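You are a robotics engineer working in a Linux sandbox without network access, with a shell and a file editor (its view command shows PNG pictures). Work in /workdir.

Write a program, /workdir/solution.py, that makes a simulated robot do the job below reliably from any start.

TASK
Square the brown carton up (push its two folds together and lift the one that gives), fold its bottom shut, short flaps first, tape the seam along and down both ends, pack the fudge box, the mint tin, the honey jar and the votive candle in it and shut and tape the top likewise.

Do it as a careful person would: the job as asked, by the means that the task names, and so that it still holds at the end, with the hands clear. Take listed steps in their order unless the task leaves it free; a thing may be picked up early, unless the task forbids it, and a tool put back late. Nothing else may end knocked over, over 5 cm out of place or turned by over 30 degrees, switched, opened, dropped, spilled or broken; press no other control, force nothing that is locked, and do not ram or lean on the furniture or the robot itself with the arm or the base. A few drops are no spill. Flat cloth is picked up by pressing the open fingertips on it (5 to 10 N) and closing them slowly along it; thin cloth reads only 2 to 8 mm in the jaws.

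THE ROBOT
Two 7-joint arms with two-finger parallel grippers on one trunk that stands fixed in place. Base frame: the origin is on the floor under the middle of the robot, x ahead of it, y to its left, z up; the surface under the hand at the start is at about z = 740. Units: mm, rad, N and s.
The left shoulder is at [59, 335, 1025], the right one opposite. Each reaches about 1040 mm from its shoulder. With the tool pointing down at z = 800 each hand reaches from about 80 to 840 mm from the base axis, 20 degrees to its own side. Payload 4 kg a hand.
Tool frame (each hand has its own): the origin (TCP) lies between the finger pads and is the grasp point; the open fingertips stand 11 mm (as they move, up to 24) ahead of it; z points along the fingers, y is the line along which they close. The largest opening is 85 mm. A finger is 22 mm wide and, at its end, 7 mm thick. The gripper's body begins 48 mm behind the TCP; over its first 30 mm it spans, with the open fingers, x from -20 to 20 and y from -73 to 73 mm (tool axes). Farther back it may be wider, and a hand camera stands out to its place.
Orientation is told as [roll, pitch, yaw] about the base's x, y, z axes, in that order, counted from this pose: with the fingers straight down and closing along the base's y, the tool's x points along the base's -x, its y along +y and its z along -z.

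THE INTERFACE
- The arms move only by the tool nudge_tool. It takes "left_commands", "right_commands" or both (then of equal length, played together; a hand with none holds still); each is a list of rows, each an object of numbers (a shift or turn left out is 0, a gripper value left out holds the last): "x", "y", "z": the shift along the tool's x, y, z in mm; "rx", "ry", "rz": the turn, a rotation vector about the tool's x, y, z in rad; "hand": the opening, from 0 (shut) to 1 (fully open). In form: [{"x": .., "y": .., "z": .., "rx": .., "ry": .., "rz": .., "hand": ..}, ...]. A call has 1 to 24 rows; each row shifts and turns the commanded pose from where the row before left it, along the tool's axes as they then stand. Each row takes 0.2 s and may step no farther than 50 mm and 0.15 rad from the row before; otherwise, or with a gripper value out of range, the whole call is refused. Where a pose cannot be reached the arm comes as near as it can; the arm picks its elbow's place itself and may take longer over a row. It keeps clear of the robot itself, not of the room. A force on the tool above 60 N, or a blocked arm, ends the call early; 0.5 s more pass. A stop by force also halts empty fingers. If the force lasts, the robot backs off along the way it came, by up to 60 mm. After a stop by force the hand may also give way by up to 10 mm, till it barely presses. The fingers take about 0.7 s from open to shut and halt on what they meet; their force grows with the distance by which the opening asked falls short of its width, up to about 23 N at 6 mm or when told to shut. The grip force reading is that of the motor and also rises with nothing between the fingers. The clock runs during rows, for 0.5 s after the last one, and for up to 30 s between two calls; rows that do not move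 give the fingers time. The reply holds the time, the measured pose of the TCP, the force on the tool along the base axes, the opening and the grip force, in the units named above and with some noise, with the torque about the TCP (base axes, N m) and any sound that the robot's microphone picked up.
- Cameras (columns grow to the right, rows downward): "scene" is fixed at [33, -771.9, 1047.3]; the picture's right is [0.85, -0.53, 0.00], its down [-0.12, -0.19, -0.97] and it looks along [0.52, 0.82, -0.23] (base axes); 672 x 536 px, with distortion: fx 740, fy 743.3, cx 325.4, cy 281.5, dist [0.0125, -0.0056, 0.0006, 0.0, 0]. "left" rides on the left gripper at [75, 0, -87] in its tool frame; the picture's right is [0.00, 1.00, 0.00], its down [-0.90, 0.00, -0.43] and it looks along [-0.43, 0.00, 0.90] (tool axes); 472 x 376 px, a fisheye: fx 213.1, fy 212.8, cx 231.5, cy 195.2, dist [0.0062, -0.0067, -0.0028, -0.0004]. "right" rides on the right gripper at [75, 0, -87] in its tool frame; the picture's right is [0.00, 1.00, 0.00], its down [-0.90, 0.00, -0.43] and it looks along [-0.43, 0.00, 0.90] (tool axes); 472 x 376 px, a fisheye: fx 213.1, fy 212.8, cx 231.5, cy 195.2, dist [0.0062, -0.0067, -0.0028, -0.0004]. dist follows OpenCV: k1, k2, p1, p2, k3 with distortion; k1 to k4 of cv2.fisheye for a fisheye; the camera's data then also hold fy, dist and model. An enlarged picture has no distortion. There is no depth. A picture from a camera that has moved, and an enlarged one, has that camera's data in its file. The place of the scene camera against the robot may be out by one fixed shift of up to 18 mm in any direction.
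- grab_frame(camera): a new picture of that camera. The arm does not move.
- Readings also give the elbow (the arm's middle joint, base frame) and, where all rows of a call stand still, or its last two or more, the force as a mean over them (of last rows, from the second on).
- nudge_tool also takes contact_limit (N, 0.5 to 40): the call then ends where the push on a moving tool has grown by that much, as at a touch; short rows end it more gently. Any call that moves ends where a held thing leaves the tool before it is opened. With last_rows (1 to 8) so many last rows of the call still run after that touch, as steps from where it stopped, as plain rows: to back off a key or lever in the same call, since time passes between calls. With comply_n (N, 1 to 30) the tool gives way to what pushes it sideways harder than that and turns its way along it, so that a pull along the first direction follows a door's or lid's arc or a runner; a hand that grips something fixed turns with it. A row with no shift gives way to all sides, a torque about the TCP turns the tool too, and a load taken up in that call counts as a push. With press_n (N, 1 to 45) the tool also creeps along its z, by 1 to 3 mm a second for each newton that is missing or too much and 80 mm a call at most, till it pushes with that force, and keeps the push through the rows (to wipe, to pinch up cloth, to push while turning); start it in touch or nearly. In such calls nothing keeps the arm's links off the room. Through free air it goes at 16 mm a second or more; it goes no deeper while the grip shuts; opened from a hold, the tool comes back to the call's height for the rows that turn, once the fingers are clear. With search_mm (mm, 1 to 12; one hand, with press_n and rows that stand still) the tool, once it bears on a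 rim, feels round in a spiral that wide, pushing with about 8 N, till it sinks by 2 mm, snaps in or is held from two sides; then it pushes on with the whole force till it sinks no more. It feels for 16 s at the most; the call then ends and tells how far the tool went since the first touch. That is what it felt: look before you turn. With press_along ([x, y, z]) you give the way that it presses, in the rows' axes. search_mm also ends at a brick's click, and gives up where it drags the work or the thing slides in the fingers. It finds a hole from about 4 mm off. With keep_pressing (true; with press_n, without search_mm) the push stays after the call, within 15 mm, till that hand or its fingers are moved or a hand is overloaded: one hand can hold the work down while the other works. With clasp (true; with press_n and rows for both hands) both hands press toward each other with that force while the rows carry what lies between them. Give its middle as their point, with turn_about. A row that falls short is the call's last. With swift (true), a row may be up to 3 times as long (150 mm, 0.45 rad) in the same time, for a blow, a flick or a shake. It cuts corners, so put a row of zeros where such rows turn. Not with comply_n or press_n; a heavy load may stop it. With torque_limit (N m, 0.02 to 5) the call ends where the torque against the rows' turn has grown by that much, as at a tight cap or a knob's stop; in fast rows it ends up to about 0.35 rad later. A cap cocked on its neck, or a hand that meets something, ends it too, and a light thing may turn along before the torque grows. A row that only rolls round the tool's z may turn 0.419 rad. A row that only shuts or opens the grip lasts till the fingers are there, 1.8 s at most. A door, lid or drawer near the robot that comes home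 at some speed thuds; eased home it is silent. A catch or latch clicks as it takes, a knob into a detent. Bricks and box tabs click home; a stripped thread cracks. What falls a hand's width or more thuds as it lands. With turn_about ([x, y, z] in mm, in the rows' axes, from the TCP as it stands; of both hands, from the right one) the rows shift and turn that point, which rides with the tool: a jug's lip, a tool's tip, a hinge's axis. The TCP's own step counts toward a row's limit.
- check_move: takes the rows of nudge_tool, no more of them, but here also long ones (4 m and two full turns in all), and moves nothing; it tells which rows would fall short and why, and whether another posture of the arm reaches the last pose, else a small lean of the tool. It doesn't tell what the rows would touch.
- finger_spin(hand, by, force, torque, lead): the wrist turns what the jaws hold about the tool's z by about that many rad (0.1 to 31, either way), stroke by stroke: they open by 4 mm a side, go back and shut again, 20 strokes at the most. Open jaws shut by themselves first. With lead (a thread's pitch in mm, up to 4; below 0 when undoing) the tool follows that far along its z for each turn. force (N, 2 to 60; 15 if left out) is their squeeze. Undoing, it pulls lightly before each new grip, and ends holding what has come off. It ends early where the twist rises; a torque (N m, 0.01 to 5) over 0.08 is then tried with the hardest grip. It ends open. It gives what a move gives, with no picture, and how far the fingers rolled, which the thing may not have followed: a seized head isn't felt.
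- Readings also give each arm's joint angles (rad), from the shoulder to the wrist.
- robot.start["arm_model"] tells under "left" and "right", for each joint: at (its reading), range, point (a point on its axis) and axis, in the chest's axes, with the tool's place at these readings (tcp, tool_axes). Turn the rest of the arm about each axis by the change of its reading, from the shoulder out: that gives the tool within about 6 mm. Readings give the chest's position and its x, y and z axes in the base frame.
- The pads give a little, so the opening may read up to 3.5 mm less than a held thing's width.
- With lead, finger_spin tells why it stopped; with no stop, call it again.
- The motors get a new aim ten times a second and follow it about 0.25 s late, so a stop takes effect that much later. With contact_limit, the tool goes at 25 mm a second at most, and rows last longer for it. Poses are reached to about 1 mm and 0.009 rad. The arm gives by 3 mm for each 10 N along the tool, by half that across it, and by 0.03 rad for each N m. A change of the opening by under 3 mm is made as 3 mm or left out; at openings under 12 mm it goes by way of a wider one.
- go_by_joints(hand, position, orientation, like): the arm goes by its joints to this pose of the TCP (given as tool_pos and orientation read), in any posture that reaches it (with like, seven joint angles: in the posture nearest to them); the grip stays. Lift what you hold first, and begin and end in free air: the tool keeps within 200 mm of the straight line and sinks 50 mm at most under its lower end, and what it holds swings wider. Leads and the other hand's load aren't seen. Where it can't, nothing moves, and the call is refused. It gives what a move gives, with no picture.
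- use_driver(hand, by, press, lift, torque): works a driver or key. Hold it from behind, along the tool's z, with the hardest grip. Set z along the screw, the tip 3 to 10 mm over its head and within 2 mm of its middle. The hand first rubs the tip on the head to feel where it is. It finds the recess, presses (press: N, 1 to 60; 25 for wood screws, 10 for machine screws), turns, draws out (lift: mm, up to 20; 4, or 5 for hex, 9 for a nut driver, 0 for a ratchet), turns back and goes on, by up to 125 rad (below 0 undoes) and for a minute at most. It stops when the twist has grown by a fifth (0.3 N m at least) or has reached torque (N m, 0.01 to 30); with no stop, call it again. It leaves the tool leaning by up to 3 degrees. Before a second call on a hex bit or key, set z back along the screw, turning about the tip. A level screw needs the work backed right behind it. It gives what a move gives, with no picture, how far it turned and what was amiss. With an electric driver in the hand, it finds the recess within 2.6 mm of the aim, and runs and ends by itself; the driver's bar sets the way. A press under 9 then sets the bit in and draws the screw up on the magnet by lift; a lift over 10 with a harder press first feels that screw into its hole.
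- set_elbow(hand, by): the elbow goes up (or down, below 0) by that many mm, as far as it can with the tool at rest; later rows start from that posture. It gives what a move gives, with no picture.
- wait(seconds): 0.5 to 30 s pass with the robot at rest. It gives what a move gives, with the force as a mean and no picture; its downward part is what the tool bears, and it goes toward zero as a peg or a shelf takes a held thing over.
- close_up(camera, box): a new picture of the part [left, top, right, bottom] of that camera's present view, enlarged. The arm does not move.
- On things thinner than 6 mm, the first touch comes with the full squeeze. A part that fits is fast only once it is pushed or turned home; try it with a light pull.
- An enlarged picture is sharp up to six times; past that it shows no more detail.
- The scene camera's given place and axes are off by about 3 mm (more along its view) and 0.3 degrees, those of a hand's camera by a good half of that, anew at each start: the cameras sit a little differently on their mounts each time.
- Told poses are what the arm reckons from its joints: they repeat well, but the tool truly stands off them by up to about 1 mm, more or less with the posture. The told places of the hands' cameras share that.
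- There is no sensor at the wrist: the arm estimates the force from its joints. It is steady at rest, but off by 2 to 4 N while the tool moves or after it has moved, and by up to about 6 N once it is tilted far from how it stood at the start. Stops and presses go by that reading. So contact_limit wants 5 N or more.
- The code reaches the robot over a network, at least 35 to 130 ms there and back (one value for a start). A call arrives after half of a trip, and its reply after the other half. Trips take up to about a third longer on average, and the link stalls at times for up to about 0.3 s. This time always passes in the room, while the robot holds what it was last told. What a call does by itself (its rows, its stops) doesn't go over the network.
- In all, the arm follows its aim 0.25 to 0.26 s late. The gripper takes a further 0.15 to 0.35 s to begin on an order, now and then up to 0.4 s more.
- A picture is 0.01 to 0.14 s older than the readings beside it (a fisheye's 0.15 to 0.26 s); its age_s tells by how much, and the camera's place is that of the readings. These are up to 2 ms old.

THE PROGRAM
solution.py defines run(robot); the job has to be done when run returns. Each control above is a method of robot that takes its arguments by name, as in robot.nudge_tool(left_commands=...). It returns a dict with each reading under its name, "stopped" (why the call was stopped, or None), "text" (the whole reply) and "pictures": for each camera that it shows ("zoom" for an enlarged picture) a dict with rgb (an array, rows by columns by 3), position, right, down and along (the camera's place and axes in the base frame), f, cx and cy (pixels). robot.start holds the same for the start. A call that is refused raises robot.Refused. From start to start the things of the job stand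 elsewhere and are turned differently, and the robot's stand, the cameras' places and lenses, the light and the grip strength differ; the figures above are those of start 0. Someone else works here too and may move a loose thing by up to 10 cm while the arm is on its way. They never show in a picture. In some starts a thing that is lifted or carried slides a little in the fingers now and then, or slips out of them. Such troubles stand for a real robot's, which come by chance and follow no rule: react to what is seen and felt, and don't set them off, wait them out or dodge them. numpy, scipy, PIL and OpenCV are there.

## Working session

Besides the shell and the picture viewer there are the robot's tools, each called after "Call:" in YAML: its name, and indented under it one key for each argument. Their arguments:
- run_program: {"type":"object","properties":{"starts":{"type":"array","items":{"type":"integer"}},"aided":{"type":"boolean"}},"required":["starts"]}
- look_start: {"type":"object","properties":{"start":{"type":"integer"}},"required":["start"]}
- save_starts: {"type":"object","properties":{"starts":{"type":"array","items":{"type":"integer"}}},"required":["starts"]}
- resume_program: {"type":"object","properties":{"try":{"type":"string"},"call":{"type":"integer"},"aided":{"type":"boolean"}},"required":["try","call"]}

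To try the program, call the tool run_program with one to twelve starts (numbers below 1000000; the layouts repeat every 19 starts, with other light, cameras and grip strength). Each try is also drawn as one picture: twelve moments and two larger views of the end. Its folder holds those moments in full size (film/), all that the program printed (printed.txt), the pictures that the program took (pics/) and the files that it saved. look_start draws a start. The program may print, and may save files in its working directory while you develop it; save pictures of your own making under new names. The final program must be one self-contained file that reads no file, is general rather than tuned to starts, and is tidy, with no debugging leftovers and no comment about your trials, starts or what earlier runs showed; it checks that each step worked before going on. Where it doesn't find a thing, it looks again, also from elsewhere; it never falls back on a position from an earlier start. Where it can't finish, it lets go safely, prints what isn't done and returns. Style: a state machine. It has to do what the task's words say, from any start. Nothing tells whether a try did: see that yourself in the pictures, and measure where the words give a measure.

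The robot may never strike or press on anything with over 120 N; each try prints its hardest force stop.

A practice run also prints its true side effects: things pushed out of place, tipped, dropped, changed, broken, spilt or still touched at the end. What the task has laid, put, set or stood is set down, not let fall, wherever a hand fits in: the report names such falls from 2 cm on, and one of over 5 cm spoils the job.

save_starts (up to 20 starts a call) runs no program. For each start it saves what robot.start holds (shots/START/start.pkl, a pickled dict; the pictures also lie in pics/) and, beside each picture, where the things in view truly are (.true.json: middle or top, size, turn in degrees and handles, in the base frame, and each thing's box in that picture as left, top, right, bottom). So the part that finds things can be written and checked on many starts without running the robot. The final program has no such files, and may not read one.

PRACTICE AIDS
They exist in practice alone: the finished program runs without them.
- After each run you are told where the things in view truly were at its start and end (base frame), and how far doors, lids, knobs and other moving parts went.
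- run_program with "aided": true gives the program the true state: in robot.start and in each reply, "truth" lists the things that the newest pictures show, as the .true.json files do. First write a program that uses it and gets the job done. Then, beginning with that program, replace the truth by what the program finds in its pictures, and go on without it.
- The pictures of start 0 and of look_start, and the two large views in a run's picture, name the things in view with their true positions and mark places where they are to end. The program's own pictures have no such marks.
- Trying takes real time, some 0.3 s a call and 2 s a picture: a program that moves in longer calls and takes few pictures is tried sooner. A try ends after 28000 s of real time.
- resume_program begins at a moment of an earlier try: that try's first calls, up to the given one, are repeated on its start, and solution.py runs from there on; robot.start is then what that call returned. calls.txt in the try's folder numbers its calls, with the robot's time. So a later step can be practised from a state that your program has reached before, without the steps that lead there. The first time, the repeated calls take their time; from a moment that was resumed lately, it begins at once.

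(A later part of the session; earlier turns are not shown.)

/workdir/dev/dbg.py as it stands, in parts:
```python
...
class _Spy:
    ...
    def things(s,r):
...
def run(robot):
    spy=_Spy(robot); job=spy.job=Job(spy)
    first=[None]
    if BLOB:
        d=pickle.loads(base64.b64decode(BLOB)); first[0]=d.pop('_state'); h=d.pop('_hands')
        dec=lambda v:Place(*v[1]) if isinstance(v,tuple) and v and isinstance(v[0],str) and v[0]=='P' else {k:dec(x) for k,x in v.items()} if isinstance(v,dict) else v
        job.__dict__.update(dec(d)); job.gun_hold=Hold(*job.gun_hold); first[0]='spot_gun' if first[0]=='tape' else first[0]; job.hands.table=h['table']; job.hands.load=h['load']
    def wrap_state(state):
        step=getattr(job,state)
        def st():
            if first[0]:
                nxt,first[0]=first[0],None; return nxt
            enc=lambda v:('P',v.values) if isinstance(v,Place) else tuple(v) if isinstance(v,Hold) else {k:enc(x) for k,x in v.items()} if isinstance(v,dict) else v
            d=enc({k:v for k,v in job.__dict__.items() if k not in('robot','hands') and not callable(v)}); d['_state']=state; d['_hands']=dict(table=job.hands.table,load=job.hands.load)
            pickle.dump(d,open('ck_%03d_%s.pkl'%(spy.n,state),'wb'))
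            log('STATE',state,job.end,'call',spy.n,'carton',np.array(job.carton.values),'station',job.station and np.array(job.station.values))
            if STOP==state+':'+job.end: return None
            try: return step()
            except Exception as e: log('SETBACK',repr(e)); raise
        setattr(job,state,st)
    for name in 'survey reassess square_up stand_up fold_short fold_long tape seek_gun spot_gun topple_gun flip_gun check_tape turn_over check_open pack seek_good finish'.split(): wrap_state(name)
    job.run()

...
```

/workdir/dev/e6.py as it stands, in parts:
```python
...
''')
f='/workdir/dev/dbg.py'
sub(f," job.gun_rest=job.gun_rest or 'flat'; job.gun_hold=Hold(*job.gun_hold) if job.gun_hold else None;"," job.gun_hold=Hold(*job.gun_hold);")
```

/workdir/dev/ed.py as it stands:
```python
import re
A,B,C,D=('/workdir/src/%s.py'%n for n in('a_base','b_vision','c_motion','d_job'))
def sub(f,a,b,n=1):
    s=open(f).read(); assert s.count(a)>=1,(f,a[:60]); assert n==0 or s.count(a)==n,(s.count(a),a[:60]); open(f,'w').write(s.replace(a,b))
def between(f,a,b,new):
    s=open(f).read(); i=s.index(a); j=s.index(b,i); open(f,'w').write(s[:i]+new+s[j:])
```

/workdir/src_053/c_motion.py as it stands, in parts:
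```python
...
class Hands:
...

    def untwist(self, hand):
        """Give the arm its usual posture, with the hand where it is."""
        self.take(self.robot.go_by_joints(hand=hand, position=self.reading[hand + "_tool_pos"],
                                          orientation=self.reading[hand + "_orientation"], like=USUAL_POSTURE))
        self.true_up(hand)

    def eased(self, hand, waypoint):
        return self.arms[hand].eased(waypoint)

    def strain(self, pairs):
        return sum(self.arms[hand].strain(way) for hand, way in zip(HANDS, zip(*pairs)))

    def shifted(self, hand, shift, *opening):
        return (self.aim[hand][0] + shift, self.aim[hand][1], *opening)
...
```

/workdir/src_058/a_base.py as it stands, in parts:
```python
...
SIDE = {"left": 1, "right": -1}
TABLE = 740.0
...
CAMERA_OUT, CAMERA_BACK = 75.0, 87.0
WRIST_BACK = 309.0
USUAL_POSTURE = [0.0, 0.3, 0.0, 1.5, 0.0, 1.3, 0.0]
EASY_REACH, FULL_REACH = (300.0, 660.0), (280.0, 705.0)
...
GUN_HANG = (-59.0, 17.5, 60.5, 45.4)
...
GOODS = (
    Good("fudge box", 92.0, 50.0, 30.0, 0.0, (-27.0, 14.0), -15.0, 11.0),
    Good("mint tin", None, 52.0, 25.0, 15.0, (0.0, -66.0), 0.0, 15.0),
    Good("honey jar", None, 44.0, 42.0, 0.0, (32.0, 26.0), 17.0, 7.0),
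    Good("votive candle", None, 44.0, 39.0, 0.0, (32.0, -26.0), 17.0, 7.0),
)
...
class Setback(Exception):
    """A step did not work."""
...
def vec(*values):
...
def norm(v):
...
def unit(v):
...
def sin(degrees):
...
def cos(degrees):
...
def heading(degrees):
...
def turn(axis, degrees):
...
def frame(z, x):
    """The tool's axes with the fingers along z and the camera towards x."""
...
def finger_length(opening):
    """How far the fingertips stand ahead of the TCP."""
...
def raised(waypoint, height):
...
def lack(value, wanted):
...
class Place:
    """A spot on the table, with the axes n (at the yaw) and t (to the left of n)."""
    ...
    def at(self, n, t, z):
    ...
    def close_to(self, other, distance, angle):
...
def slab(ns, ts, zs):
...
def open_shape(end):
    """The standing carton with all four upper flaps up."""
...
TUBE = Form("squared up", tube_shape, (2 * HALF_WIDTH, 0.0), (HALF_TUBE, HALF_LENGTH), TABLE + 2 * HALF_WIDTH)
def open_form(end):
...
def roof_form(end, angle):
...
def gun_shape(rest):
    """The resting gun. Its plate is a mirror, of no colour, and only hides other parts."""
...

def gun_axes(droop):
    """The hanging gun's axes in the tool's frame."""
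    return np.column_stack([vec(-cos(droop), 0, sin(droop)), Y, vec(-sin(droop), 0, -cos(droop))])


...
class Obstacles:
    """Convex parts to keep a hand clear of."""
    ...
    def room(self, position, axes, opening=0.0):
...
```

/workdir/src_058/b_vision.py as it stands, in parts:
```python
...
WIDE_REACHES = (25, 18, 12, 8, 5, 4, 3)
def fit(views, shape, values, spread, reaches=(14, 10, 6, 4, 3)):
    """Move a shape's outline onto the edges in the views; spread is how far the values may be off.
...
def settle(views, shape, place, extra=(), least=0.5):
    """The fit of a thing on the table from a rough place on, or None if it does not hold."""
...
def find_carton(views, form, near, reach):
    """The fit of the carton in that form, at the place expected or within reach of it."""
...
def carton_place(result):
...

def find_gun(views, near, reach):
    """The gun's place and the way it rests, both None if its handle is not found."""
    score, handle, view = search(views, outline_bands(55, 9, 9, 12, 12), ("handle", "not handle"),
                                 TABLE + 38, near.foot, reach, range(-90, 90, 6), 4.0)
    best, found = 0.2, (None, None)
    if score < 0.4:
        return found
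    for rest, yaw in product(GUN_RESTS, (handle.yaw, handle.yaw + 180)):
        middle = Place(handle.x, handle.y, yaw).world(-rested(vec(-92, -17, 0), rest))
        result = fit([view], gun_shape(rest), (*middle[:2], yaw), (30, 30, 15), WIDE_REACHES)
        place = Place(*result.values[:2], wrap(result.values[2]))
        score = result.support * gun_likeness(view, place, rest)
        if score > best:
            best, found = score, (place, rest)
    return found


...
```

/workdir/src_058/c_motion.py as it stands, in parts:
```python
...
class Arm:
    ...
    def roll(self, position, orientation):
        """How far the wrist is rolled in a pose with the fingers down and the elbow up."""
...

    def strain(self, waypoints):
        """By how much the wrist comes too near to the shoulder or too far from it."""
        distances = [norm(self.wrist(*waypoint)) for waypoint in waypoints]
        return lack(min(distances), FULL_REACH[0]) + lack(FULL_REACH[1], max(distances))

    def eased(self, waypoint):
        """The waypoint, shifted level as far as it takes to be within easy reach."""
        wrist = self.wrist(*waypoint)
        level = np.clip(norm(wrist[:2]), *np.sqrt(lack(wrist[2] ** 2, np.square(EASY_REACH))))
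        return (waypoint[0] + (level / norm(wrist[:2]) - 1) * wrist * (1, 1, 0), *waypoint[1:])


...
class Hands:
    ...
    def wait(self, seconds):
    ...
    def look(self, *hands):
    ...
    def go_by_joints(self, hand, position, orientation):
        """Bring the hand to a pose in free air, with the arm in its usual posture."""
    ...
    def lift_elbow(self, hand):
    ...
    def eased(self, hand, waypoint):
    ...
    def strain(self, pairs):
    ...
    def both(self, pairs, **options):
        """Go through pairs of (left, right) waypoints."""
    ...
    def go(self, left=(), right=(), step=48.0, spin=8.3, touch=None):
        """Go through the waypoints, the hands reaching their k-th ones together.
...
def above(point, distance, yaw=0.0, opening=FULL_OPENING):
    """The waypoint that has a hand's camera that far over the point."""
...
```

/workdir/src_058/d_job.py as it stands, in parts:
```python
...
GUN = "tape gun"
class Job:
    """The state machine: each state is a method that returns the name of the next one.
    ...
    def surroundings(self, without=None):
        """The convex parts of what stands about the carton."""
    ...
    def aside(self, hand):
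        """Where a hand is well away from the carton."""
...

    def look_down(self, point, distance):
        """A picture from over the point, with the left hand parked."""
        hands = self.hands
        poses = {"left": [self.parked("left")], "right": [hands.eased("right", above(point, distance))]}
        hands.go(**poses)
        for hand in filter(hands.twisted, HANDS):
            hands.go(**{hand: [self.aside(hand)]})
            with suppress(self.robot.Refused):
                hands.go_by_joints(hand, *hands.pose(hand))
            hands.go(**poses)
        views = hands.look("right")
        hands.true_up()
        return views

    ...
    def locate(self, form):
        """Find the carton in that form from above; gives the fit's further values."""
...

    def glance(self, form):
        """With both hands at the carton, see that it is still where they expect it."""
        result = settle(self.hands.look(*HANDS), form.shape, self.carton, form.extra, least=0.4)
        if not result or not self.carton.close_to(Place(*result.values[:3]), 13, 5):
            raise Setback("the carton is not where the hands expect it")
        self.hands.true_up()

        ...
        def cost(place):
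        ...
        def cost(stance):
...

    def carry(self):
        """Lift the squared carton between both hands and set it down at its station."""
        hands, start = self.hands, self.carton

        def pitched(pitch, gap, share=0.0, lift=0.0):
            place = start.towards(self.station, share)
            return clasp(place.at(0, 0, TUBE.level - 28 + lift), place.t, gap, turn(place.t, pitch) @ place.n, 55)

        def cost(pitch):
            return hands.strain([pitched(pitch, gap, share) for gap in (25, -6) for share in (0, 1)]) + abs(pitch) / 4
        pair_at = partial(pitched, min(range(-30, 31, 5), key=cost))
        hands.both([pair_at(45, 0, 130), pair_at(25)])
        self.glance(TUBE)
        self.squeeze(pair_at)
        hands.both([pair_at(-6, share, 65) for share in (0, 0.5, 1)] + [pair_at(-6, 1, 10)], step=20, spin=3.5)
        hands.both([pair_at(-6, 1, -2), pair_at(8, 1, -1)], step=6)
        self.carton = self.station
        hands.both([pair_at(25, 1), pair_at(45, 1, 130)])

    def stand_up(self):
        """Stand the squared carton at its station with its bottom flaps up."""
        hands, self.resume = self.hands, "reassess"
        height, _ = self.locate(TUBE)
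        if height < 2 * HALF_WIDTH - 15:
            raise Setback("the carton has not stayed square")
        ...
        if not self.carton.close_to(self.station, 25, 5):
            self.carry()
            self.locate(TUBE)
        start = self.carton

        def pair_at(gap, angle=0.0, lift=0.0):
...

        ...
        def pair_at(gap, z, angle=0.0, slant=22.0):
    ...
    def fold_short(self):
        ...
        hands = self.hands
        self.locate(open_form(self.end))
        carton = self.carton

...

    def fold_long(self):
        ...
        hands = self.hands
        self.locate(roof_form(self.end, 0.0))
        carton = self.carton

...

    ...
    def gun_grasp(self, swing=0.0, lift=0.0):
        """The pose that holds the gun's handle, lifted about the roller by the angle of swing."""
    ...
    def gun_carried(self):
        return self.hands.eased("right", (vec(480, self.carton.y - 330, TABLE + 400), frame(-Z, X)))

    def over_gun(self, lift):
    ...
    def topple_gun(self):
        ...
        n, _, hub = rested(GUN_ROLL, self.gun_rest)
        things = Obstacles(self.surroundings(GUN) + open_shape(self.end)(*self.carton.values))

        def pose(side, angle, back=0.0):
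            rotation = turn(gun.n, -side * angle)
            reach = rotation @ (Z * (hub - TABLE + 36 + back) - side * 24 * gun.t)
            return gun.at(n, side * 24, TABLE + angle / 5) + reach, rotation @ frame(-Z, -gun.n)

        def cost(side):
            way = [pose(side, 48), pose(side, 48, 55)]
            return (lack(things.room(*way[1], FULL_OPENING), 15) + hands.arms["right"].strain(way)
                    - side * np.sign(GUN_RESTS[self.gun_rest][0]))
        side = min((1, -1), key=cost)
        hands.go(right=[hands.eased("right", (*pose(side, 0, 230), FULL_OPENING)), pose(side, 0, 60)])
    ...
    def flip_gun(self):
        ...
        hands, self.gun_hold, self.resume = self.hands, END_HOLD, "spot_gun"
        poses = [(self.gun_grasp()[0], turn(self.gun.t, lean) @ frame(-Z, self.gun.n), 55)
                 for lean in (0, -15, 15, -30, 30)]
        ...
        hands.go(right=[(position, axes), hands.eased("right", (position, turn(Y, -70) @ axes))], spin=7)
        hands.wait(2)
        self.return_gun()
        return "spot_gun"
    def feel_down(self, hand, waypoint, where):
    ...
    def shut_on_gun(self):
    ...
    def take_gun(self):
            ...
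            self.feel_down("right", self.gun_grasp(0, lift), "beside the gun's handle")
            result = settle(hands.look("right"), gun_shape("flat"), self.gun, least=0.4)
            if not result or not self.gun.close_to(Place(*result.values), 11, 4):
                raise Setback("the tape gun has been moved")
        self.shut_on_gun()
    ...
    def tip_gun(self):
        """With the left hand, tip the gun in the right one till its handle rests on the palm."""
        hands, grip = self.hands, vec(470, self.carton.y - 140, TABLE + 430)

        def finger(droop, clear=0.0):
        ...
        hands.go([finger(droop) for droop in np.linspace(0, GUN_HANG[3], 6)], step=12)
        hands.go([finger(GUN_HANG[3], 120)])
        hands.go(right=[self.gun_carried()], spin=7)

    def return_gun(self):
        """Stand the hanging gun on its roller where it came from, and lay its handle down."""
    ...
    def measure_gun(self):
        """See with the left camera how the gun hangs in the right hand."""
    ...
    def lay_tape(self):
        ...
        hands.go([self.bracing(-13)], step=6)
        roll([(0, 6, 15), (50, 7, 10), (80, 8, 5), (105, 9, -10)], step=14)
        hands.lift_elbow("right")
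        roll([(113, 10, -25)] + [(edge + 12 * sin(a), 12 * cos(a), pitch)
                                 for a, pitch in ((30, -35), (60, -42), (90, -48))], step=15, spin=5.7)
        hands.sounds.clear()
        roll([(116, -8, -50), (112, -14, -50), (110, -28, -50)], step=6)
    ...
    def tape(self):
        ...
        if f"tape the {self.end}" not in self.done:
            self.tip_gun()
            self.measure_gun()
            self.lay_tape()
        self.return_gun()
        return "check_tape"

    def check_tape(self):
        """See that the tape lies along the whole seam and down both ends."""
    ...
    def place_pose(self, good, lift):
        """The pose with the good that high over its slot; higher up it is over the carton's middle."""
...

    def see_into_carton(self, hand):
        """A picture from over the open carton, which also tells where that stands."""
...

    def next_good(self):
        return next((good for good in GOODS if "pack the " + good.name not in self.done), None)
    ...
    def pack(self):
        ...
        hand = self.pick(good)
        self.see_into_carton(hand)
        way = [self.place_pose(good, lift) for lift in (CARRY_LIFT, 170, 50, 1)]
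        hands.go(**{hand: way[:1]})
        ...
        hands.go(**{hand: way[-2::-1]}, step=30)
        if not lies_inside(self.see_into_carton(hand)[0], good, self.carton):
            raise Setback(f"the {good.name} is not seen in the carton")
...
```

```bash
cd /workdir/dev; cat > e.py <<'EOF'
from ed import *
sub(A,'''def gun_axes(droop):''','''def handle_shape(x, y, yaw):
    """The gun lying flat, with only its handle to go by: the side of its roll mirrors the table."""
    return [(points, colour if colour == "handle" else None) for points, colour in gun_shape("flat")(x, y, yaw)]


def gun_axes(droop):''')
sub(B,'''def find_gun(views, near, reach):''','''def place_by_handle(views, near):
    """The exact place of the gun that lies flat near that place, or None."""
    result = fit(views, handle_shape, near.values, (30, 30, 15), WIDE_REACHES)
    return Place(*result.values) if result.support > 0.6 else None


def find_gun(views, near, reach):''')
sub(B,'''            best, found = score, (place, rest)
    return found
''','''            best, found = score, (place, rest)
    return (place_by_handle([view], found[0]) or found[0], "flat") if found[1] == "flat" else found
''')
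sub(D,'''            result = settle(hands.look("right"), gun_shape("flat"), self.gun, least=0.4)
            if not result or not self.gun.close_to(Place(*result.values), 11, 4):
''','''            place = place_by_handle(hands.look("right"), self.gun)
            if not place or not self.gun.close_to(place, 11, 4):
''')
# carrying
sub(D,'''(vec(480, self.carton.y - 330, TABLE + 400), frame(-Z, X)))
''','''(vec(480, self.carton.y - 350, TABLE + 430), frame(-Z, X)))

    def swing_gun_clear(self):
        """Take the hanging gun away from the carton, and only then turn it."""
        position, axes = self.gun_carried()
        self.hands.go(right=[(position, self.hands.aim["right"][1]), (position, axes)], spin=7)
''')
sub(D,'vec(470, self.carton.y - 140, TABLE + 430)','vec(470, -340, TABLE + 450)')
sub(D,'''        hands.go([finger(GUN_HANG[3], 120)])
        hands.go(right=[self.gun_carried()], spin=7)
''','''        hands.go([finger(GUN_HANG[3], 120)])
        self.swing_gun_clear()
''')
between(D,'        poses = [(self.gun_grasp()[0], turn(self.gun.t, lean)','        hands.wait(2)\n        self.return_gun()','''        things = Obstacles(self.surroundings(GUN) + open_shape(self.end)(*self.carton.values))
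        poses = [(self.gun_grasp()[0], turn(self.gun.t, lean) @ frame(-Z, self.gun.n), 55)
                 for lean in (0, -15, 15, -30, 30)]
        pose = min(poses, key=lambda p: hands.arms["right"].strain([p]) + lack(things.room(*p), 10))
        hands.go(right=[hands.eased("right", raised(pose, 300)), raised(pose, 70)])
        self.feel_down("right", pose, "beside the gun's handle")
        self.shut_on_gun()
        hands.go(right=[hands.eased("right", raised(pose[:2], 380))], step=20)
        self.swing_gun_clear()
        position, axes = hands.aim["right"]
        hands.go(right=[hands.eased("right", (position, turn(Y, -70) @ axes))], spin=7)
''')
# seeing the carton before the tape, and standing it back
between(D,'    def see_into_carton(self, hand):','    def next_good(self):','')
sub(D,'''    def glance(self, form):''','''    def see_carton(self, hand, form):
        """Find the carton with one hand alone, which may be loaded; gives the picture."""
        pose = above(self.carton.at(0, 0, form.level), 210)[:2]
        self.hands.go(**{hand: [self.hands.eased(hand, pose)]}, step=40)
        views = self.hands.look(hand)
        result = find_carton(views, form, self.carton, 170)
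        if not result:
            raise Setback(f"the carton is not seen {form.name}")
        self.carton = carton_place(result)
        return views[0]

    def at_station(self):
        return self.carton.close_to(self.station, 40, 12)

    def locate_at_station(self, form):
        """Find the standing carton, and carry it back if it has been pushed off its station."""
        self.locate(form)
        if not self.at_station():
            self.carry(form, TABLE + 90, 25)
            self.locate(form)

    def glance(self, form):''')
sub(D,'        self.see_into_carton(hand)\n','        self.see_carton(hand, open_form("top"))\n')
sub(D,'self.see_into_carton(hand)[0]','self.see_carton(hand, open_form("top"))')
sub(D,'''    def carry(self):
        """Lift the squared carton between both hands and set it down at its station."""''','''    def carry(self, form, height, slant):
        """Lift the carton between both hands, clasped at that height, and set it down at its station."""''')
sub(D,'TUBE.level - 28 + lift), place.t, gap, turn(place.t, pitch) @ place.n, 55)','height + lift), place.t, gap, turn(place.t, pitch) @ place.n, slant)')
sub(D,'''        hands.both([pair_at(45, 0, 130), pair_at(25)])
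        self.glance(TUBE)''','''        hands.both([pair_at(45, 0, form.level + 100 - height), pair_at(25)])
        self.glance(form)''')
sub(D,'pair_at(45, 1, 130)])','pair_at(45, 1, form.level + 100 - height)])')
sub(D,'            self.carry()\n','            self.carry(TUBE, TUBE.level - 28, 55)\n')
sub(D,'''        self.locate(open_form(self.end))
        carton = self.carton''','''        self.locate_at_station(open_form(self.end))
        carton = self.carton''')
sub(D,'        self.locate(roof_form(self.end, 0.0))\n','        self.locate_at_station(roof_form(self.end, 0.0))\n')
sub(D,'''            self.tip_gun()
            self.measure_gun()
''','''            self.tip_gun()
            self.see_carton("left", roof_form(self.end, 60.0))
            if not self.at_station():
                self.resume = "stand_back"
                raise Setback("the carton has been pushed off its station")
            self.measure_gun()
''')
sub(D,'''    def check_tape(self):''','''    def stand_back(self):
        self.locate_at_station(roof_form(self.end, 60.0))
        return "spot_gun"

    def check_tape(self):''')
sub('/workdir/dev/dbg.py','topple_gun flip_gun','topple_gun flip_gun stand_back')
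# elbow
sub(D,'''        roll([(0, 6, 15), (50, 7, 10), (80, 8, 5), (105, 9, -10)], step=14)
        hands.lift_elbow("right")
        roll([(113, 10, -25)] + [(edge + 12 * sin(a), 12 * cos(a), pitch)
                                 for a, pitch in ((30, -35), (60, -42), (90, -48))], step=15, spin=5.7)
''','''        for rows in ([(0, 6, 15), (50, 7, 10), (80, 8, 5)], [(105, 9, -10), (113, 10, -25)]):
            roll(rows, step=14, spin=5.7)
            hands.lift_elbow("right")
        roll([(edge + 12 * sin(a), 12 * cos(a), pitch) for a, pitch in ((30, -35), (60, -42), (90, -48))],
             step=15, spin=5.7)
''')
# untwist
sub(D,'''            hands.go(**{hand: [self.aside(hand)]})
            with suppress(self.robot.Refused):
                hands.go_by_joints(hand, *hands.pose(hand))
            hands.go(**poses)
''','''            self.untwist(hand)
            hands.go(**poses)
''')
sub(D,'''    def look_down(self, point, distance):''','''    def untwist(self, hand):
        """Bring an arm back to its usual posture, off to the side and with the wrist nearly straight."""
        hands, outward = self.hands, heading(SIDE[hand] * 20)
        hands.go(**{hand: [self.aside(hand)]})
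        with suppress(self.robot.Refused):
            return hands.go_by_joints(hand, *hands.pose(hand))
        fingers = unit(outward - 0.6 * Z)
        pose = hands.arms[hand].shoulder + 400 * outward + 260 * Z + WRIST_BACK * fingers, frame(fingers, Z)
        hands.go(**{hand: [pose]})
        with suppress(self.robot.Refused):
            hands.go_by_joints(hand, *pose)

    def look_down(self, point, distance):''')
sub(A,'(0.0, -66.0), 0.0, 15.0)','(-11.0, -68.0), -7.0, 15.0)')
sub(A,'(32.0, -26.0), 17.0, 7.0)','(32.0, -32.0), 17.0, 7.0)')
EOF
python3 e.py; cat > t10.py <<'EOF'
exec(open('/workdir/src/a_base.py').read()+open('/workdir/src/b_vision.py').read()+open('/workdir/src/c_motion.py').read()+open('/workdir/src/d_job.py').read())
J=Job.__new__(Job); J.carton=Place(0,0,0)
def pts(op):
    h,e=op/2,finger_length(op)
    return np.vstack([slab((-11,11),(-h-7,h+7),(e,)),slab((-14,14),(-h-26,h+26),(-25,)),slab((-20,20),(-41-h*.3-20,41+h*.3+20),(-55,-78)),slab((-45,45),(0,),(-90,-140,-200)),slab((0,),(-45,45),(-90,-140,-200)),slab((-62,),(0,),(-110,)),slab((97,),(-20,20),(-80,-100))])
for g in list(GOODS)+[GOODS[1]._replace(slot=(0,-66),tilt=0),GOODS[1]._replace(slot=(-12,-68),tilt=-5),GOODS[3]._replace(slot=(32,-26))]:
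    m=np.array([99.]*4)
    for lift in range(1,171,10):
        p,R=J.place_pose(g,lift); P=p+pts(g.width+8)@R.T; P=P[P[:,2]<TABLE+180]
        if len(P): m=np.minimum(m,[75-P[:,0].max(),75+P[:,0].min(),110-P[:,1].max(),110+P[:,1].min()])
    print(g.name,g.slot,g.tilt,m.round())
EOF
python3 t10.py
```

```text
fudge box (-27.0, 14.0) -15.0 [12. -6. 14. 44.]
mint tin (-11.0, -68.0) -7.0 [ 6.  0. 58. 11.]
honey jar (32.0, 26.0) 17.0 [-8. 15.  9. 49.]
votive candle (32.0, -32.0) 17.0 [-8. 15. 34. 30.]
mint tin (0, -66) 0 [ 5.  5. 56. 13.]
mint tin (-12, -68) -5 [ 9. -3. 58. 11.]
votive candle (32, -26) 17.0 [-8. 15. 28. 36.]
```

```bash
cd /workdir/dev; cat > e.py <<'EOF'
from ed import *
sub(A,'(-11.0, -68.0), -7.0, 15.0)','(-14.0, -68.0), -10.0, 15.0)')
sub(A,'(32.0, -32.0), 17.0, 7.0)','(30.0, -32.0), 19.0, 7.0)')
sub(A,'(32.0, 26.0), 17.0, 7.0)','(30.0, 26.0), 19.0, 7.0)')
sub(A,'(-27.0, 14.0), -15.0, 11.0)','(-27.0, 14.0), -17.0, 11.0)')
EOF
python3 e.py; python3 t10.py | head -4; cd ..; python3 dev/b.py from=59:40:200 stop=fold_short:top
```

```text
fudge box (-27.0, 14.0) -17.0 [10. -4. 14. 44.]
mint tin (-14.0, -68.0) -10.0 [ 6.  0. 58. 11.]
honey jar (30.0, 26.0) 19.0 [-3. 12.  9. 49.]
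votive candle (30.0, -32.0) 19.0 [-3. 12. 34. 30.]
resume ['059_start40', 'ck_200_check_open.pkl'] 200
```

Call:
resume_program:
  try: "059_start40"
  call: 200
  aided: true

```text
start 40: the program ran to its end; ended at 616 s after 124 calls; force stops 0; side effects: none; picture: runs/060_start40/film.png
truly, at the start (base frame, mm): brown carton middle [543.0, -250.0, 742.0], turned -78.0 degrees; fudge box middle [636.0, 8.0, 755.0], turned -19.0 degrees; brown carton inside top [499.0, -259.0, 818.0], turned -78.0 degrees; mint tin middle [429.0, 150.0, 752.0], turned -139.0 degrees; honey jar middle [517.0, -81.0, 761.0], turned -180.0 degrees; votive candle middle [418.0, -17.0, 759.0], turned 120.0 degrees; brown carton back bottom flap middle [487.0, -415.0, 751.0], turned to 0.0 degrees (shut 90.0, open 0.0); brown carton right bottom flap middle [498.0, -449.0, 744.0], turned to -0.0 degrees (shut 90.0, open 0.0); brown carton back wall middle [574.0, -397.0, 751.0], turned to 178.0 degrees (shut 90.0, open 0.0); brown carton right wall middle [581.0, -431.0, 744.0], turned to 2.0 degrees (shut 90.0, open 0.0); brown carton front bottom flap middle [456.0, -269.0, 742.0], turned to 0.0 degrees (shut 90.0, open 0.0); brown carton left bottom flap middle [453.0, -233.0, 748.0], turned to 0.0 degrees (shut 90.0, open 0.0); brown carton back top flap middle [661.0, -378.0, 751.0], turned to 0.0 degrees (shut 90.0, open 0.0); brown carton left wall middle [536.0, -216.0, 748.0], turned to 2.0 degrees (shut 90.0, open 0.0); brown carton right top flap middle [664.0, -414.0, 744.0], turned to -0.0 degrees (shut 90.0, open 0.0); green tape gun middle [466.0, -649.0, 769.0], turned -3.0 degrees
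truly, at the end (base frame, mm): brown carton middle [502.0, -279.0, 792.0], turned -92.0 degrees; fudge box middle [391.0, -268.0, 761.0], turned -90.0 degrees; brown carton inside top [426.0, -276.0, 748.0], turned -92.0 degrees; mint tin middle [407.0, -346.0, 760.0], turned -152.0 degrees; honey jar middle [471.0, -255.0, 767.0], turned 53.0 degrees; votive candle middle [460.0, -310.0, 766.0], turned 155.0 degrees; brown carton back top flap middle [349.0, -281.0, 881.0], turned to 1.2 degrees (shut 90.0, open 0.0); brown carton left top flap middle [429.0, -168.0, 877.0], turned to 0.0 degrees (shut 90.0, open 0.0); brown carton right top flap middle [422.0, -391.0, 877.0], turned to 0.1 degrees (shut 90.0, open 0.0); brown carton front top flap middle [502.0, -279.0, 881.0], turned to -0.2 degrees (shut 90.0, open 0.0); brown carton back wall middle [349.0, -281.0, 792.0], turned to 92.6 degrees (shut 90.0, open 0.0); brown carton left wall middle [429.0, -168.0, 792.0], turned to 87.4 degrees (shut 90.0, open 0.0); brown carton right wall middle [422.0, -391.0, 792.0], turned to 87.4 degrees (shut 90.0, open 0.0); brown carton back bottom flap middle [387.0, -282.0, 742.0], turned to 90.2 degrees (shut 90.0, open 0.0); brown carton right bottom flap middle [422.0, -353.0, 746.0], turned to 89.9 degrees (shut 90.0, open 0.0); brown carton left bottom flap middle [429.0, -206.0, 746.0], turned to 89.9 degrees (shut 90.0, open 0.0)
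truly, parts that move: brown carton back bottom flap turns from 90 (shut) to 0 (open) degrees: 0 at the start, 0 to 90.4 on the way, 90.2 at the end; brown carton right bottom flap turns from 90 (shut) to 0 (open) degrees: -0 at the start, -0 to 152.3 on the way, 89.9 at the end; brown carton back wall turns from 90 (shut) to 0 (open) degrees: 178 at the start, 45 to 178 on the way, 92.6 at the end; brown carton right wall turns from 90 (shut) to 0 (open) degrees: 2 at the start, 2 to 135 on the way, 87.4 at the end; brown carton front bottom flap turns from 90 (shut) to 0 (open) degrees: 0 at the start, 0 to 90.4 on the way, 90.2 at the end; brown carton left bottom flap turns from 90 (shut) to 0 (open) degrees: 0 at the start, 0 to 152.4 on the way, 89.9 at the end; brown carton back top flap turns from 90 (shut) to 0 (open) degrees: 0 at the start, 0 to 2.5 on the way, 1.2 at the end; brown carton left wall turns from 90 (shut) to 0 (open) degrees: 2 at the start, 2 to 135 on the way, 87.4 at the end
pack (top): the votive candle has been moved
Not done: fold the top shut, tape the top
```

```bash
cd /workdir; python3 dev/lg.py 60 40 200 209 q | grep -v "^   fit\|pic" | sed 's/ C(.*//; s/F\[[^]]*\] //g' | cut -c1-150; python3 dev/lg.py 60 40 | cut -c1-110 | grep -v "HELD"
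```

```text
 #201 t408 look_down:969  L e[0 -1 -0] g85 q[-0.1 0.9 -1.8 1.5 -2.3 -1.8 1.6] E[371 385 1303] R e[-1 -0 1] g85 q[-1.0 -0.0 -1.1 1.9 -0.0 1.3 -0.1] E[4
 #202 t411 untwist:956  L e[1 -2 -2] g85 q[-1.5 1.0 -2.1 1.6 -2.2 -2.0 2.7] E[78 677 1263]
   UNTWIST left [-1.477, 0.983, -2.128, 1.562, -2.239, -2.03, 2.716]
 #204 t414 untwist:961  L e[-0 -0 -3] g85 q[-1.2 1.0 -1.7 1.7 -1.3 -1.1 2.0] E[181 653 1267]
   UNTWIST left [-1.176, 0.974, -1.717, 1.723, -1.265, -1.07, 1.951]
 #205 t420 untwist:963  L e[-0 -0 -0] g85 q[-0.1 0.3 0.4 1.8 -1.1 0.2 1.1] E[187 344 1426]
 #206 t424 look_down:972  L e[-0 1 0] g85 q[1.6 0.4 1.3 1.5 -0.4 1.5 -0.2] E[74 148 1404] R e[-1 -0 1] g85 q[-1.0 -0.0 -1.1 1.9 -0.0 1.3 -0.1] E[49 -3
STATE pack top call 208 carton [ 423.3 -278.1   -1.4] station [ 420. -280.    0.]
 #209 t426 approach:1599  L e[0 0 -0] g85 q[1.5 0.4 1.3 1.5 -0.4 1.5 -0.2] E[74 149 1405] R e[0 -0 0] g85 q[-1.0 -0.0 -1.1 1.9 -0.0 1.3 -0.1] E[49 -33
#0 STATE check_open top call 200 carton [ 420. -280.    0.]
#202    UNTWIST left [-1.477, 0.983, -2.128, 1.562, -2.239, -2.03, 2.716]
#204    UNTWIST left [-1.176, 0.974, -1.717, 1.723, -1.265, -1.07, 1.951]
#208 STATE pack top call 208 carton [ 423.3 -278.1   -1.4]
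#227     TXT stopped in row 6 (left hand): the force on the tool changed by as much as was asked; the commande
#227     LAID fudge box None [ 392. -267.  761.] yaw -93.0 tilt 3
#233    inside 0.97
#233 STATE pack top call 233 carton [ 425.  -282.3   -1.3]
#252     LAID mint tin None [ 404. -347.  760.] yaw -151.0 tilt 0
#258    inside 0.78
#258 STATE pack top call 258 carton [ 423.4 -278.1   -1.4]
#277     LAID honey jar None [ 463. -256.  770.] yaw 54.0 tilt 18
#278     MOVED honey jar [ 463. -256.  770.] [ 469. -255.  767.] yaw 53.0 tilt 7
#283    inside 1.00
#283 STATE pack top call 283 carton [ 425.7 -277.8   -2.1]
#288     MOVED votive candle [418. -17. 759.] [505. -52. 759.] yaw 130.0 tilt 0
#291 SETBACK Setback('the votive candle has been moved')
#294 STATE pack top call 294 carton [ 425.7 -277.8   -2.1]
#318     MOVED mint tin [ 404. -347.  760.] [ 407. -346.  760.] yaw -152.0 tilt 0
#318     LAID votive candle None [ 460. -310.  766.] yaw 155.0 tilt 9
#324    inside 0.91
#324 STATE pack top call 324 carton [ 427.7 -277.8   -1.9]
#324 STATE fold_short top call 324 carton [ 427.7 -277.8   -1.9]
```

```bash
cd /workdir; python3 dev/b.py from=59:46:198 stop=turn_over:bottom
```

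```text
resume ['059_start46', 'ck_198_spot_gun.pkl'] 198
```

Call:
resume_program:
  try: "059_start46"
  call: 198
  aided: true

```text
start 46: the program ran to its end; ended at 502 s after 92 calls; force stops 0; side effects: none; picture: runs/061_start46/film.png
truly, at the start (base frame, mm): brown carton middle [385.0, -75.0, 742.0], turned -90.0 degrees; fudge box middle [570.0, 153.0, 755.0], turned -160.0 degrees; brown carton inside top [340.0, -75.0, 818.0], turned -90.0 degrees; mint tin middle [381.0, 174.0, 752.0], turned -168.0 degrees; honey jar middle [494.0, 275.0, 761.0], turned 158.0 degrees; votive candle middle [243.0, 197.0, 759.0], turned -108.0 degrees; brown carton back top flap middle [474.0, -225.0, 751.0], turned to 0.0 degrees (shut 90.0, open 0.0); leaflet middle [729.0, -150.0, 873.0], turned -90.0 degrees; brown carton front top flap middle [474.0, -75.0, 742.0], turned to 0.0 degrees (shut 90.0, open 0.0); brown carton back wall middle [385.0, -225.0, 751.0], turned to 178.0 degrees (shut 90.0, open 0.0); brown carton left top flap middle [470.0, -40.0, 748.0], turned to 0.0 degrees (shut 90.0, open 0.0); brown carton left wall middle [385.0, -40.0, 748.0], turned to 2.0 degrees (shut 90.0, open 0.0); brown carton back bottom flap middle [296.0, -225.0, 751.0], turned to 0.0 degrees (shut 90.0, open 0.0); brown carton front bottom flap middle [296.0, -75.0, 742.0], turned to 0.0 degrees (shut 90.0, open 0.0); brown carton left bottom flap middle [300.0, -40.0, 748.0], turned to 0.0 degrees (shut 90.0, open 0.0); green tape gun middle [389.0, -491.0, 769.0], turned 10.0 degrees
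truly, at the end (base frame, mm): brown carton middle [418.0, -138.0, 866.0], turned -63.0 degrees; fudge box middle [570.0, 153.0, 755.0], turned -160.0 degrees; brown carton inside top [487.0, -102.0, 911.0], turned -63.0 degrees; mint tin middle [381.0, 174.0, 752.0], turned -168.0 degrees; honey jar middle [494.0, 275.0, 761.0], turned 158.0 degrees; votive candle middle [243.0, 197.0, 759.0], turned -108.0 degrees; brown carton right bottom flap middle [523.0, -170.0, 912.0], turned to 92.0 degrees (shut 90.0, open 0.0); brown carton front bottom flap middle [445.0, -124.0, 941.0], turned to 51.1 degrees (shut 90.0, open 0.0); brown carton left bottom flap middle [453.0, -41.0, 913.0], turned to 89.8 degrees (shut 90.0, open 0.0); brown carton back bottom flap middle [533.0, -86.0, 943.0], turned to 47.8 degrees (shut 90.0, open 0.0); brown carton right wall middle [539.0, -205.0, 866.0], turned to 87.4 degrees (shut 90.0, open 0.0); brown carton left wall middle [437.0, -6.0, 866.0], turned to 87.4 degrees (shut 90.0, open 0.0); brown carton back wall middle [558.0, -73.0, 866.0], turned to 92.6 degrees (shut 90.0, open 0.0); brown carton right top flap middle [539.0, -205.0, 782.0], turned to 0.5 degrees (shut 90.0, open 0.0); brown carton left top flap middle [437.0, -6.0, 782.0], turned to -0.0 degrees (shut 90.0, open 0.0); brown carton front top flap middle [419.0, -137.0, 778.0], turned to 0.5 degrees (shut 90.0, open 0.0)
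truly, parts that move: brown carton back top flap turns from 90 (shut) to 0 (open) degrees: 0 at the start, -0.2 to 0.5 on the way, 0.4 at the end; brown carton front top flap turns from 90 (shut) to 0 (open) degrees: 0 at the start, 0 to 1.3 on the way, 0.5 at the end; brown carton back wall turns from 90 (shut) to 0 (open) degrees: 178 at the start, 45 to 178 on the way, 92.6 at the end; brown carton left top flap turns from 90 (shut) to 0 (open) degrees: 0 at the start, 0 to 0 on the way, -0 at the end; brown carton left wall turns from 90 (shut) to 0 (open) degrees: 2 at the start, 2 to 135 on the way, 87.4 at the end; brown carton back bottom flap turns from 90 (shut) to 0 (open) degrees: 0 at the start, 0 to 86.5 on the way, 47.8 at the end; brown carton front bottom flap turns from 90 (shut) to 0 (open) degrees: 0 at the start, 0 to 90.3 on the way, 51.1 at the end; brown carton left bottom flap turns from 90 (shut) to 0 (open) degrees: 0 at the start, 0 to 149.7 on the way, 89.8 at the end
tape (bottom): the carton has been pushed off its station
stand_back (bottom): right hand out of reach, approached as far as the arm can: row 1 (row 1: joint 6 at its end (1 is at the shoulder); short by 11.0 mm and 0.052 rad)
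stand_back (bottom): right hand out of reach, approached as far as the arm can: row 10 (row 10: joint 6 at its end (1 is at the shoulder); short by 23.0 mm and 0.122 rad)
stand_back (bottom): right hand out of reach, approached as far as the arm can: row 10 (row 10: joint 6 at its end (1 is at the shoulder); short by 22.0 mm and 0.122 rad)
stand_back (bottom): right hand out of reach, approached as far as the arm can: row 10 (row 10: joint 6 at its end (1 is at the shoulder); short by 23.0 mm and 0.122 rad)
stand_back (bottom): right hand out of reach, approached as far as the arm can: row 10 (row 10: joint 6 at its end (1 is at the shoulder); short by 22.0 mm and 0.105 rad)
stand_back (bottom): right hand out of reach, approached as far as the arm can: row 10 (row 10: joint 6 at its end (1 is at the shoulder); short by 22.0 mm and 0.105 rad)
stand_back (bottom): right hand out of reach, approached as far as the arm can: row 10 (row 10: joint 6 at its end (1 is at the shoulder); short by 23.0 mm and 0.122 rad)
Not done: tape the bottom, turn the carton over, pack the fudge box, pack the mint tin, pack the honey jar, pack the votive candle, fold the top shut, tape the top
```

```bash
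cd /workdir; python3 dev/lg.py 61 46 | cut -c1-130; grep -E " (carry|squeeze):" runs/061_start46/log.txt | sed -E 's/ [qE]\[[^]]*\]//g' | cut -c1-160;  grep -E " lay_tape:" runs/061_start46/log.txt | grep " R " | sed -E 's/ C\(.*//' | cut -c1-160 | tail -12
```

```text
#0 STATE spot_gun bottom call 198 carton [ 441.5 -198.1    4.1]
#201 STATE tape bottom call 201 carton [ 441.5 -198.1    4.1]
#209     HELD green tape gun [-68.6  17.7   6.9] tilt 0
#214     HELD green tape gun [-58.1  17.6  60.5] tilt 47
#220 SETBACK Setback('the carton has been pushed off its
#226     HELD green tape gun [-69.6  17.6   8.9] tilt 0
#227     LAID green tape gun None [ 394. -493.  769.] yaw 11.0 tilt 0
#230 STATE stand_back bottom call 230 carton [ 486.3 -103.1   27.2]
#234     TXT right hand out of reach, approached as far as the arm can: row 9 (row 9: joint 6 at its end (1 is at the shoulder); s
#236     TXT right hand out of reach, approached as far as the arm can: row 1 (row 1: joint 6 at its end (1 is at the shoulder); s
#236 SETBACK OutOfReach('right hand out of reach, approached as far as the arm can: row 1 (row 1: joint 6 at its end (1 is at the 
#239     TXT right hand out of reach, approached as far as the arm can: row 2 (row 2: joint 6 at its end (1 is at the shoulder); s
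#241     TXT right hand out of reach, approached as far as the arm can: row 1 (row 1: joint 6 at its end (1 is at the shoulder); s
#242 STATE stand_back bottom call 242 carton [ 487.9 -105.6   27.2]
#246     TXT right hand out of reach, approached as far as the arm can: row 10 (row 10: joint 6 at its end (1 is at the shoulder);
#246 SETBACK OutOfReach('right hand out of reach, approached as far as the arm can: row 10 (row 10: joint 6 at its end (1 is at th
#249     TXT right hand out of reach, approached as far as the arm can: row 2 (row 2: joint 6 at its end (1 is at the shoulder); s
#250 STATE stand_back bottom call 250 carton [ 488.  -105.6   27.2]
#254     TXT right hand out of reach, approached as far as the arm can: row 10 (row 10: joint 6 at its end (1 is at the shoulder);
#254 SETBACK OutOfReach('right hand out of reach, approached as far as the arm can: row 10 (row 10: joint 6 at its end (1 is at th
#257     TXT right hand out of reach, approached as far as the arm can: row 2 (row 2: joint 6 at its end (1 is at the shoulder); s
#258 STATE stand_back bottom call 258 carton [ 487.8 -106.    27.2]
#262     TXT right hand out of reach, approached as far as the arm can: row 10 (row 10: joint 6 at its end (1 is at the shoulder);
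#262 SETBACK OutOfReach('right hand out of reach, approached as far as the arm can: row 10 (row 10: joint 6 at its end (1 is at th
#265     TXT right hand out of reach, approached as far as the arm can: row 2 (row 2: joint 6 at its end (1 is at the shoulder); s
#266 STATE stand_back bottom call 266 carton [ 487.9 -105.6   27.2]
#270     TXT right hand out of reach, approached as far as the arm can: row 10 (row 10: joint 6 at its end (1 is at the shoulder);
#270 SETBACK OutOfReach('right hand out of reach, approached as far as the arm can: row 10 (row 10: joint 6 at its end (1 is at th
#273     TXT right hand out of reach, approached as far as the arm can: row 2 (row 2: joint 6 at its end (1 is at the shoulder); s
#274 STATE stand_back bottom call 274 carton [ 488.1 -105.8   27.2]
#278     TXT right hand out of reach, approached as far as the arm can: row 10 (row 10: joint 6 at its end (1 is at the shoulder);
#278 SETBACK OutOfReach('right hand out of reach, approached as far as the arm can: row 10 (row 10: joint 6 at its end (1 is at th
#281     TXT right hand out of reach, approached as far as the arm can: row 2 (row 2: joint 6 at its end (1 is at the shoulder); s
#282 STATE stand_back bottom call 282 carton [ 487.9 -105.9   27.2]
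#286     TXT right hand out of reach, approached as far as the arm can: row 10 (row 10: joint 6 at its end (1 is at the shoulder);
#286 SETBACK OutOfReach('right hand out of reach, approached as far as the arm can: row 10 (row 10: joint 6 at its end (1 is at th
#289     TXT right hand out of reach, approached as far as the arm can: row 2 (row 2: joint 6 at its end (1 is at the shoulder); s
 #234 t430 carry:1176  L F[-3 2 0] e[-12 37 195] g0 R F[-1 -0 -2] e[-11 3 193] g0 C(488 -106 866) y27 t90 bb=47 fb=51 lb=89 rb=92 rw=87 
 #236 t432 carry:1176  L F[-2 3 -0] e[-11 28 192] g0 R F[-1 1 -2] e[-9 1 192] g0 C(488 -106 866) y27 t90 bb=47 fb=51 lb=89 rb=92 rw=87 
 #246 t445 carry:1176  L F[-2 4 0] e[-10 18 190] g0 R F[-1 0 0] e[-8 -2 192] g0 C(488 -106 866) y27 t90 bb=47 fb=51 lb=89 rb=92 rw=87 
 #254 t456 carry:1176  L F[-0 4 -0] e[-10 17 191] g0 R F[-0 0 -3] e[-7 -3 191] g0 C(488 -106 866) y27 t90 bb=47 fb=51 lb=89 rb=92 rw=87 
 #262 t466 carry:1176  L F[-3 3 -1] e[-9 18 190] g0 R F[1 1 -2] e[-8 -2 191] g0 C(488 -106 866) y27 t90 bb=47 fb=51 lb=89 rb=92 rw=87 
 #270 t476 carry:1176  L F[-1 3 -1] e[-9 17 191] g0 R F[-1 0 -2] e[-8 -2 190] g0 C(488 -106 866) y27 t90 bb=47 fb=51 lb=89 rb=92 rw=87 
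 #278 t487 carry:1176  L F[-2 3 0] e[-11 18 190] g0 R F[0 0 -1] e[-7 -2 191] g0 C(488 -106 866) y27 t90 bb=47 fb=51 lb=89 rb=92 rw=87 
 #286 t498 carry:1176  L F[-0 3 0] e[-9 18 191] g0 R F[-2 -0 -2] e[-7 -2 191] g0 C(488 -106 866) y27 t90 bb=47 fb=51 lb=89 rb=92 rw=87 
```

```bash
cd /workdir/dev; cat > e.py <<'EOF'
from ed import *
sub(A,'WRIST_BACK = 309.0\n','UPPER_ARM, FOREARM, WRIST_BACK = 420.0, 315.0, 309.0\nFULL_BEND = 108.0\n')
between(C,'    def strain(self, waypoints):','    def eased(self, waypoint):','''    def bend(self, position, orientation, *_):
        """How far the wrist is bent in that pose, with the elbow up."""
        wrist = self.wrist(position, orientation)
        up, _, outward = frame(wrist, Z).T
        along = min(1.0, (wrist @ wrist + FOREARM ** 2 - UPPER_ARM ** 2) / (2 * FOREARM * norm(wrist)))
        forearm = outward * along - up * math.sqrt(max(0.0, 1 - along ** 2))
        return math.degrees(math.acos(np.clip(forearm @ orientation[:, 2], -1, 1)))

    def strain(self, waypoints):
        """By how much the wrist comes too near to the shoulder or too far from it, or bends too far."""
        distances = [norm(self.wrist(*waypoint)) for waypoint in waypoints]
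        return (lack(min(distances), FULL_REACH[0]) + lack(FULL_REACH[1], max(distances))
                + 3 * lack(FULL_BEND, max(self.bend(*waypoint) for waypoint in waypoints)))

''')
sub(D,'self.carry(form, TABLE + 90, 25)','self.carry(form, TABLE + 90, 42)')
sub(D,'''        def cost(pitch):
            return hands.strain([pitched(pitch, gap, share) for gap in (25, -6) for share in (0, 1)]) + abs(pitch) / 4
''','''        def cost(pitch):
            pairs = [pitched(pitch, gap, share) for gap in (25, -6) for share in (0, 1)]
            return hands.strain(pairs) + hands.strain([pitched(pitch, 45, 0, over)]) / 2 + abs(pitch) / 4
''')
sub(D,'''        hands, start = self.hands, self.carton

        def pitched(''','''        hands, start, over = self.hands, self.carton, form.level + 100 - height

        def pitched(''')
sub(D,'form.level + 100 - height), pair_at(25)])','over), pair_at(25)])')
sub(D,'pair_at(45, 1, form.level + 100 - height)])','pair_at(45, 1, over)])')
EOF
python3 e.py; cd ..; python3 dev/b.py from=61:46:230 stop=turn_over:bottom
```

```text
resume ['061_start46', 'ck_230_stand_back.pkl'] 230
```

Call:
resume_program:
  try: "061_start46"
  call: 32
  aided: true

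```text
start 46: the program ran to its end; ended at 138 s after 61 calls; force stops 0; side effects: none; picture: runs/062_start46/film.png
truly, at the start (base frame, mm): brown carton middle [385.0, -75.0, 742.0], turned -90.0 degrees; fudge box middle [570.0, 153.0, 755.0], turned -160.0 degrees; brown carton inside top [340.0, -75.0, 818.0], turned -90.0 degrees; mint tin middle [381.0, 174.0, 752.0], turned -168.0 degrees; honey jar middle [494.0, 275.0, 761.0], turned 158.0 degrees; votive candle middle [243.0, 197.0, 759.0], turned -108.0 degrees; brown carton back top flap middle [474.0, -225.0, 751.0], turned to 0.0 degrees (shut 90.0, open 0.0); leaflet middle [729.0, -150.0, 873.0], turned -90.0 degrees; brown carton front top flap middle [474.0, -75.0, 742.0], turned to 0.0 degrees (shut 90.0, open 0.0); brown carton back wall middle [385.0, -225.0, 751.0], turned to 178.0 degrees (shut 90.0, open 0.0); brown carton left top flap middle [470.0, -40.0, 748.0], turned to 0.0 degrees (shut 90.0, open 0.0); brown carton left wall middle [385.0, -40.0, 748.0], turned to 2.0 degrees (shut 90.0, open 0.0); brown carton back bottom flap middle [296.0, -225.0, 751.0], turned to 0.0 degrees (shut 90.0, open 0.0); brown carton front bottom flap middle [296.0, -75.0, 742.0], turned to 0.0 degrees (shut 90.0, open 0.0); brown carton left bottom flap middle [300.0, -40.0, 748.0], turned to 0.0 degrees (shut 90.0, open 0.0); green tape gun middle [389.0, -491.0, 769.0], turned 10.0 degrees
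truly, at the end (base frame, mm): brown carton middle [445.0, -192.0, 742.0], turned -90.0 degrees; fudge box middle [570.0, 153.0, 755.0], turned -160.0 degrees; brown carton inside top [401.0, -192.0, 818.0], turned -90.0 degrees; mint tin middle [381.0, 174.0, 752.0], turned -168.0 degrees; honey jar middle [494.0, 275.0, 761.0], turned 158.0 degrees; votive candle middle [243.0, 197.0, 759.0], turned -108.0 degrees; brown carton back wall middle [445.0, -200.0, 895.0], turned to 93.2 degrees (shut 90.0, open 0.0); brown carton back top flap middle [534.0, -200.0, 895.0], turned to 0.0 degrees (shut 90.0, open 0.0); brown carton back bottom flap middle [356.0, -201.0, 895.0], turned to 0.0 degrees (shut 90.0, open 0.0); brown carton left bottom flap middle [360.0, -85.0, 819.0], turned to -0.0 degrees (shut 90.0, open 0.0); brown carton right wall middle [445.0, -308.0, 818.0], turned to 86.8 degrees (shut 90.0, open 0.0); brown carton right top flap middle [530.0, -308.0, 818.0], turned to -0.0 degrees (shut 90.0, open 0.0); brown carton left top flap middle [530.0, -84.0, 819.0], turned to -0.0 degrees (shut 90.0, open 0.0); brown carton left wall middle [445.0, -84.0, 819.0], turned to 86.8 degrees (shut 90.0, open 0.0); brown carton right bottom flap middle [360.0, -308.0, 818.0], turned to -0.0 degrees (shut 90.0, open 0.0); brown carton front top flap middle [534.0, -192.0, 742.0], turned to 0.1 degrees (shut 90.0, open 0.0)
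truly, parts that move: brown carton back top flap turns from 90 (shut) to 0 (open) degrees: 0 at the start, 0 to 0 on the way, 0 at the end; brown carton front top flap turns from 90 (shut) to 0 (open) degrees: 0 at the start, 0 to 0.1 on the way, 0.1 at the end; brown carton back wall turns from 90 (shut) to 0 (open) degrees: 178 at the start, 45 to 178 on the way, 93.2 at the end; brown carton left top flap turns from 90 (shut) to 0 (open) degrees: 0 at the start, 0 to 0 on the way, -0 at the end; brown carton left wall turns from 90 (shut) to 0 (open) degrees: 2 at the start, 2 to 135 on the way, 86.8 at the end; brown carton back bottom flap turns from 90 (shut) to 0 (open) degrees: 0 at the start, 0 to 0 on the way, 0 at the end; brown carton front bottom flap turns from 90 (shut) to 0 (open) degrees: 0 at the start, 0 to 0 on the way, 0 at the end; brown carton left bottom flap turns from 90 (shut) to 0 (open) degrees: 0 at the start, 0 to 0 on the way, -0 at the end
stand_back (bottom): right hand out of reach, approached as far as the arm can: row 10 (row 10: joint 6 at its end (1 is at the shoulder); short by 12.0 mm and 0.07 rad)
stand_back (bottom): left hand out of reach, approached as far as the arm can: row 9 (row 9: joint 6 at its end (1 is at the shoulder); short by 29.0 mm and 0.122 rad)
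stand_back (bottom): right hand out of reach, approached as far as the arm can: row 10 (row 10: joint 6 at its end (1 is at the shoulder); short by 8.0 mm and 0.052 rad)
stand_back (bottom): left hand out of reach, approached as far as the arm can: row 9 (row 9: joint 6 at its end (1 is at the shoulder); short by 29.0 mm and 0.122 rad)
stand_back (bottom): right hand out of reach, approached as far as the arm can: row 10 (row 10: joint 6 at its end (1 is at the shoulder); short by 7.0 mm and 0.052 rad)
stand_back (bottom): left hand out of reach, approached as far as the arm can: row 9 (row 9: joint 6 at its end (1 is at the shoulder); short by 29.0 mm and 0.122 rad)
stand_back (bottom): right hand out of reach, approached as far as the arm can: row 10 (row 10: joint 6 at its end (1 is at the shoulder); short by 7.0 mm and 0.052 rad)
Not done: tape the bottom, turn the carton over, pack the fudge box, pack the mint tin, pack the honey jar, pack the votive candle, fold the top shut, tape the top
```

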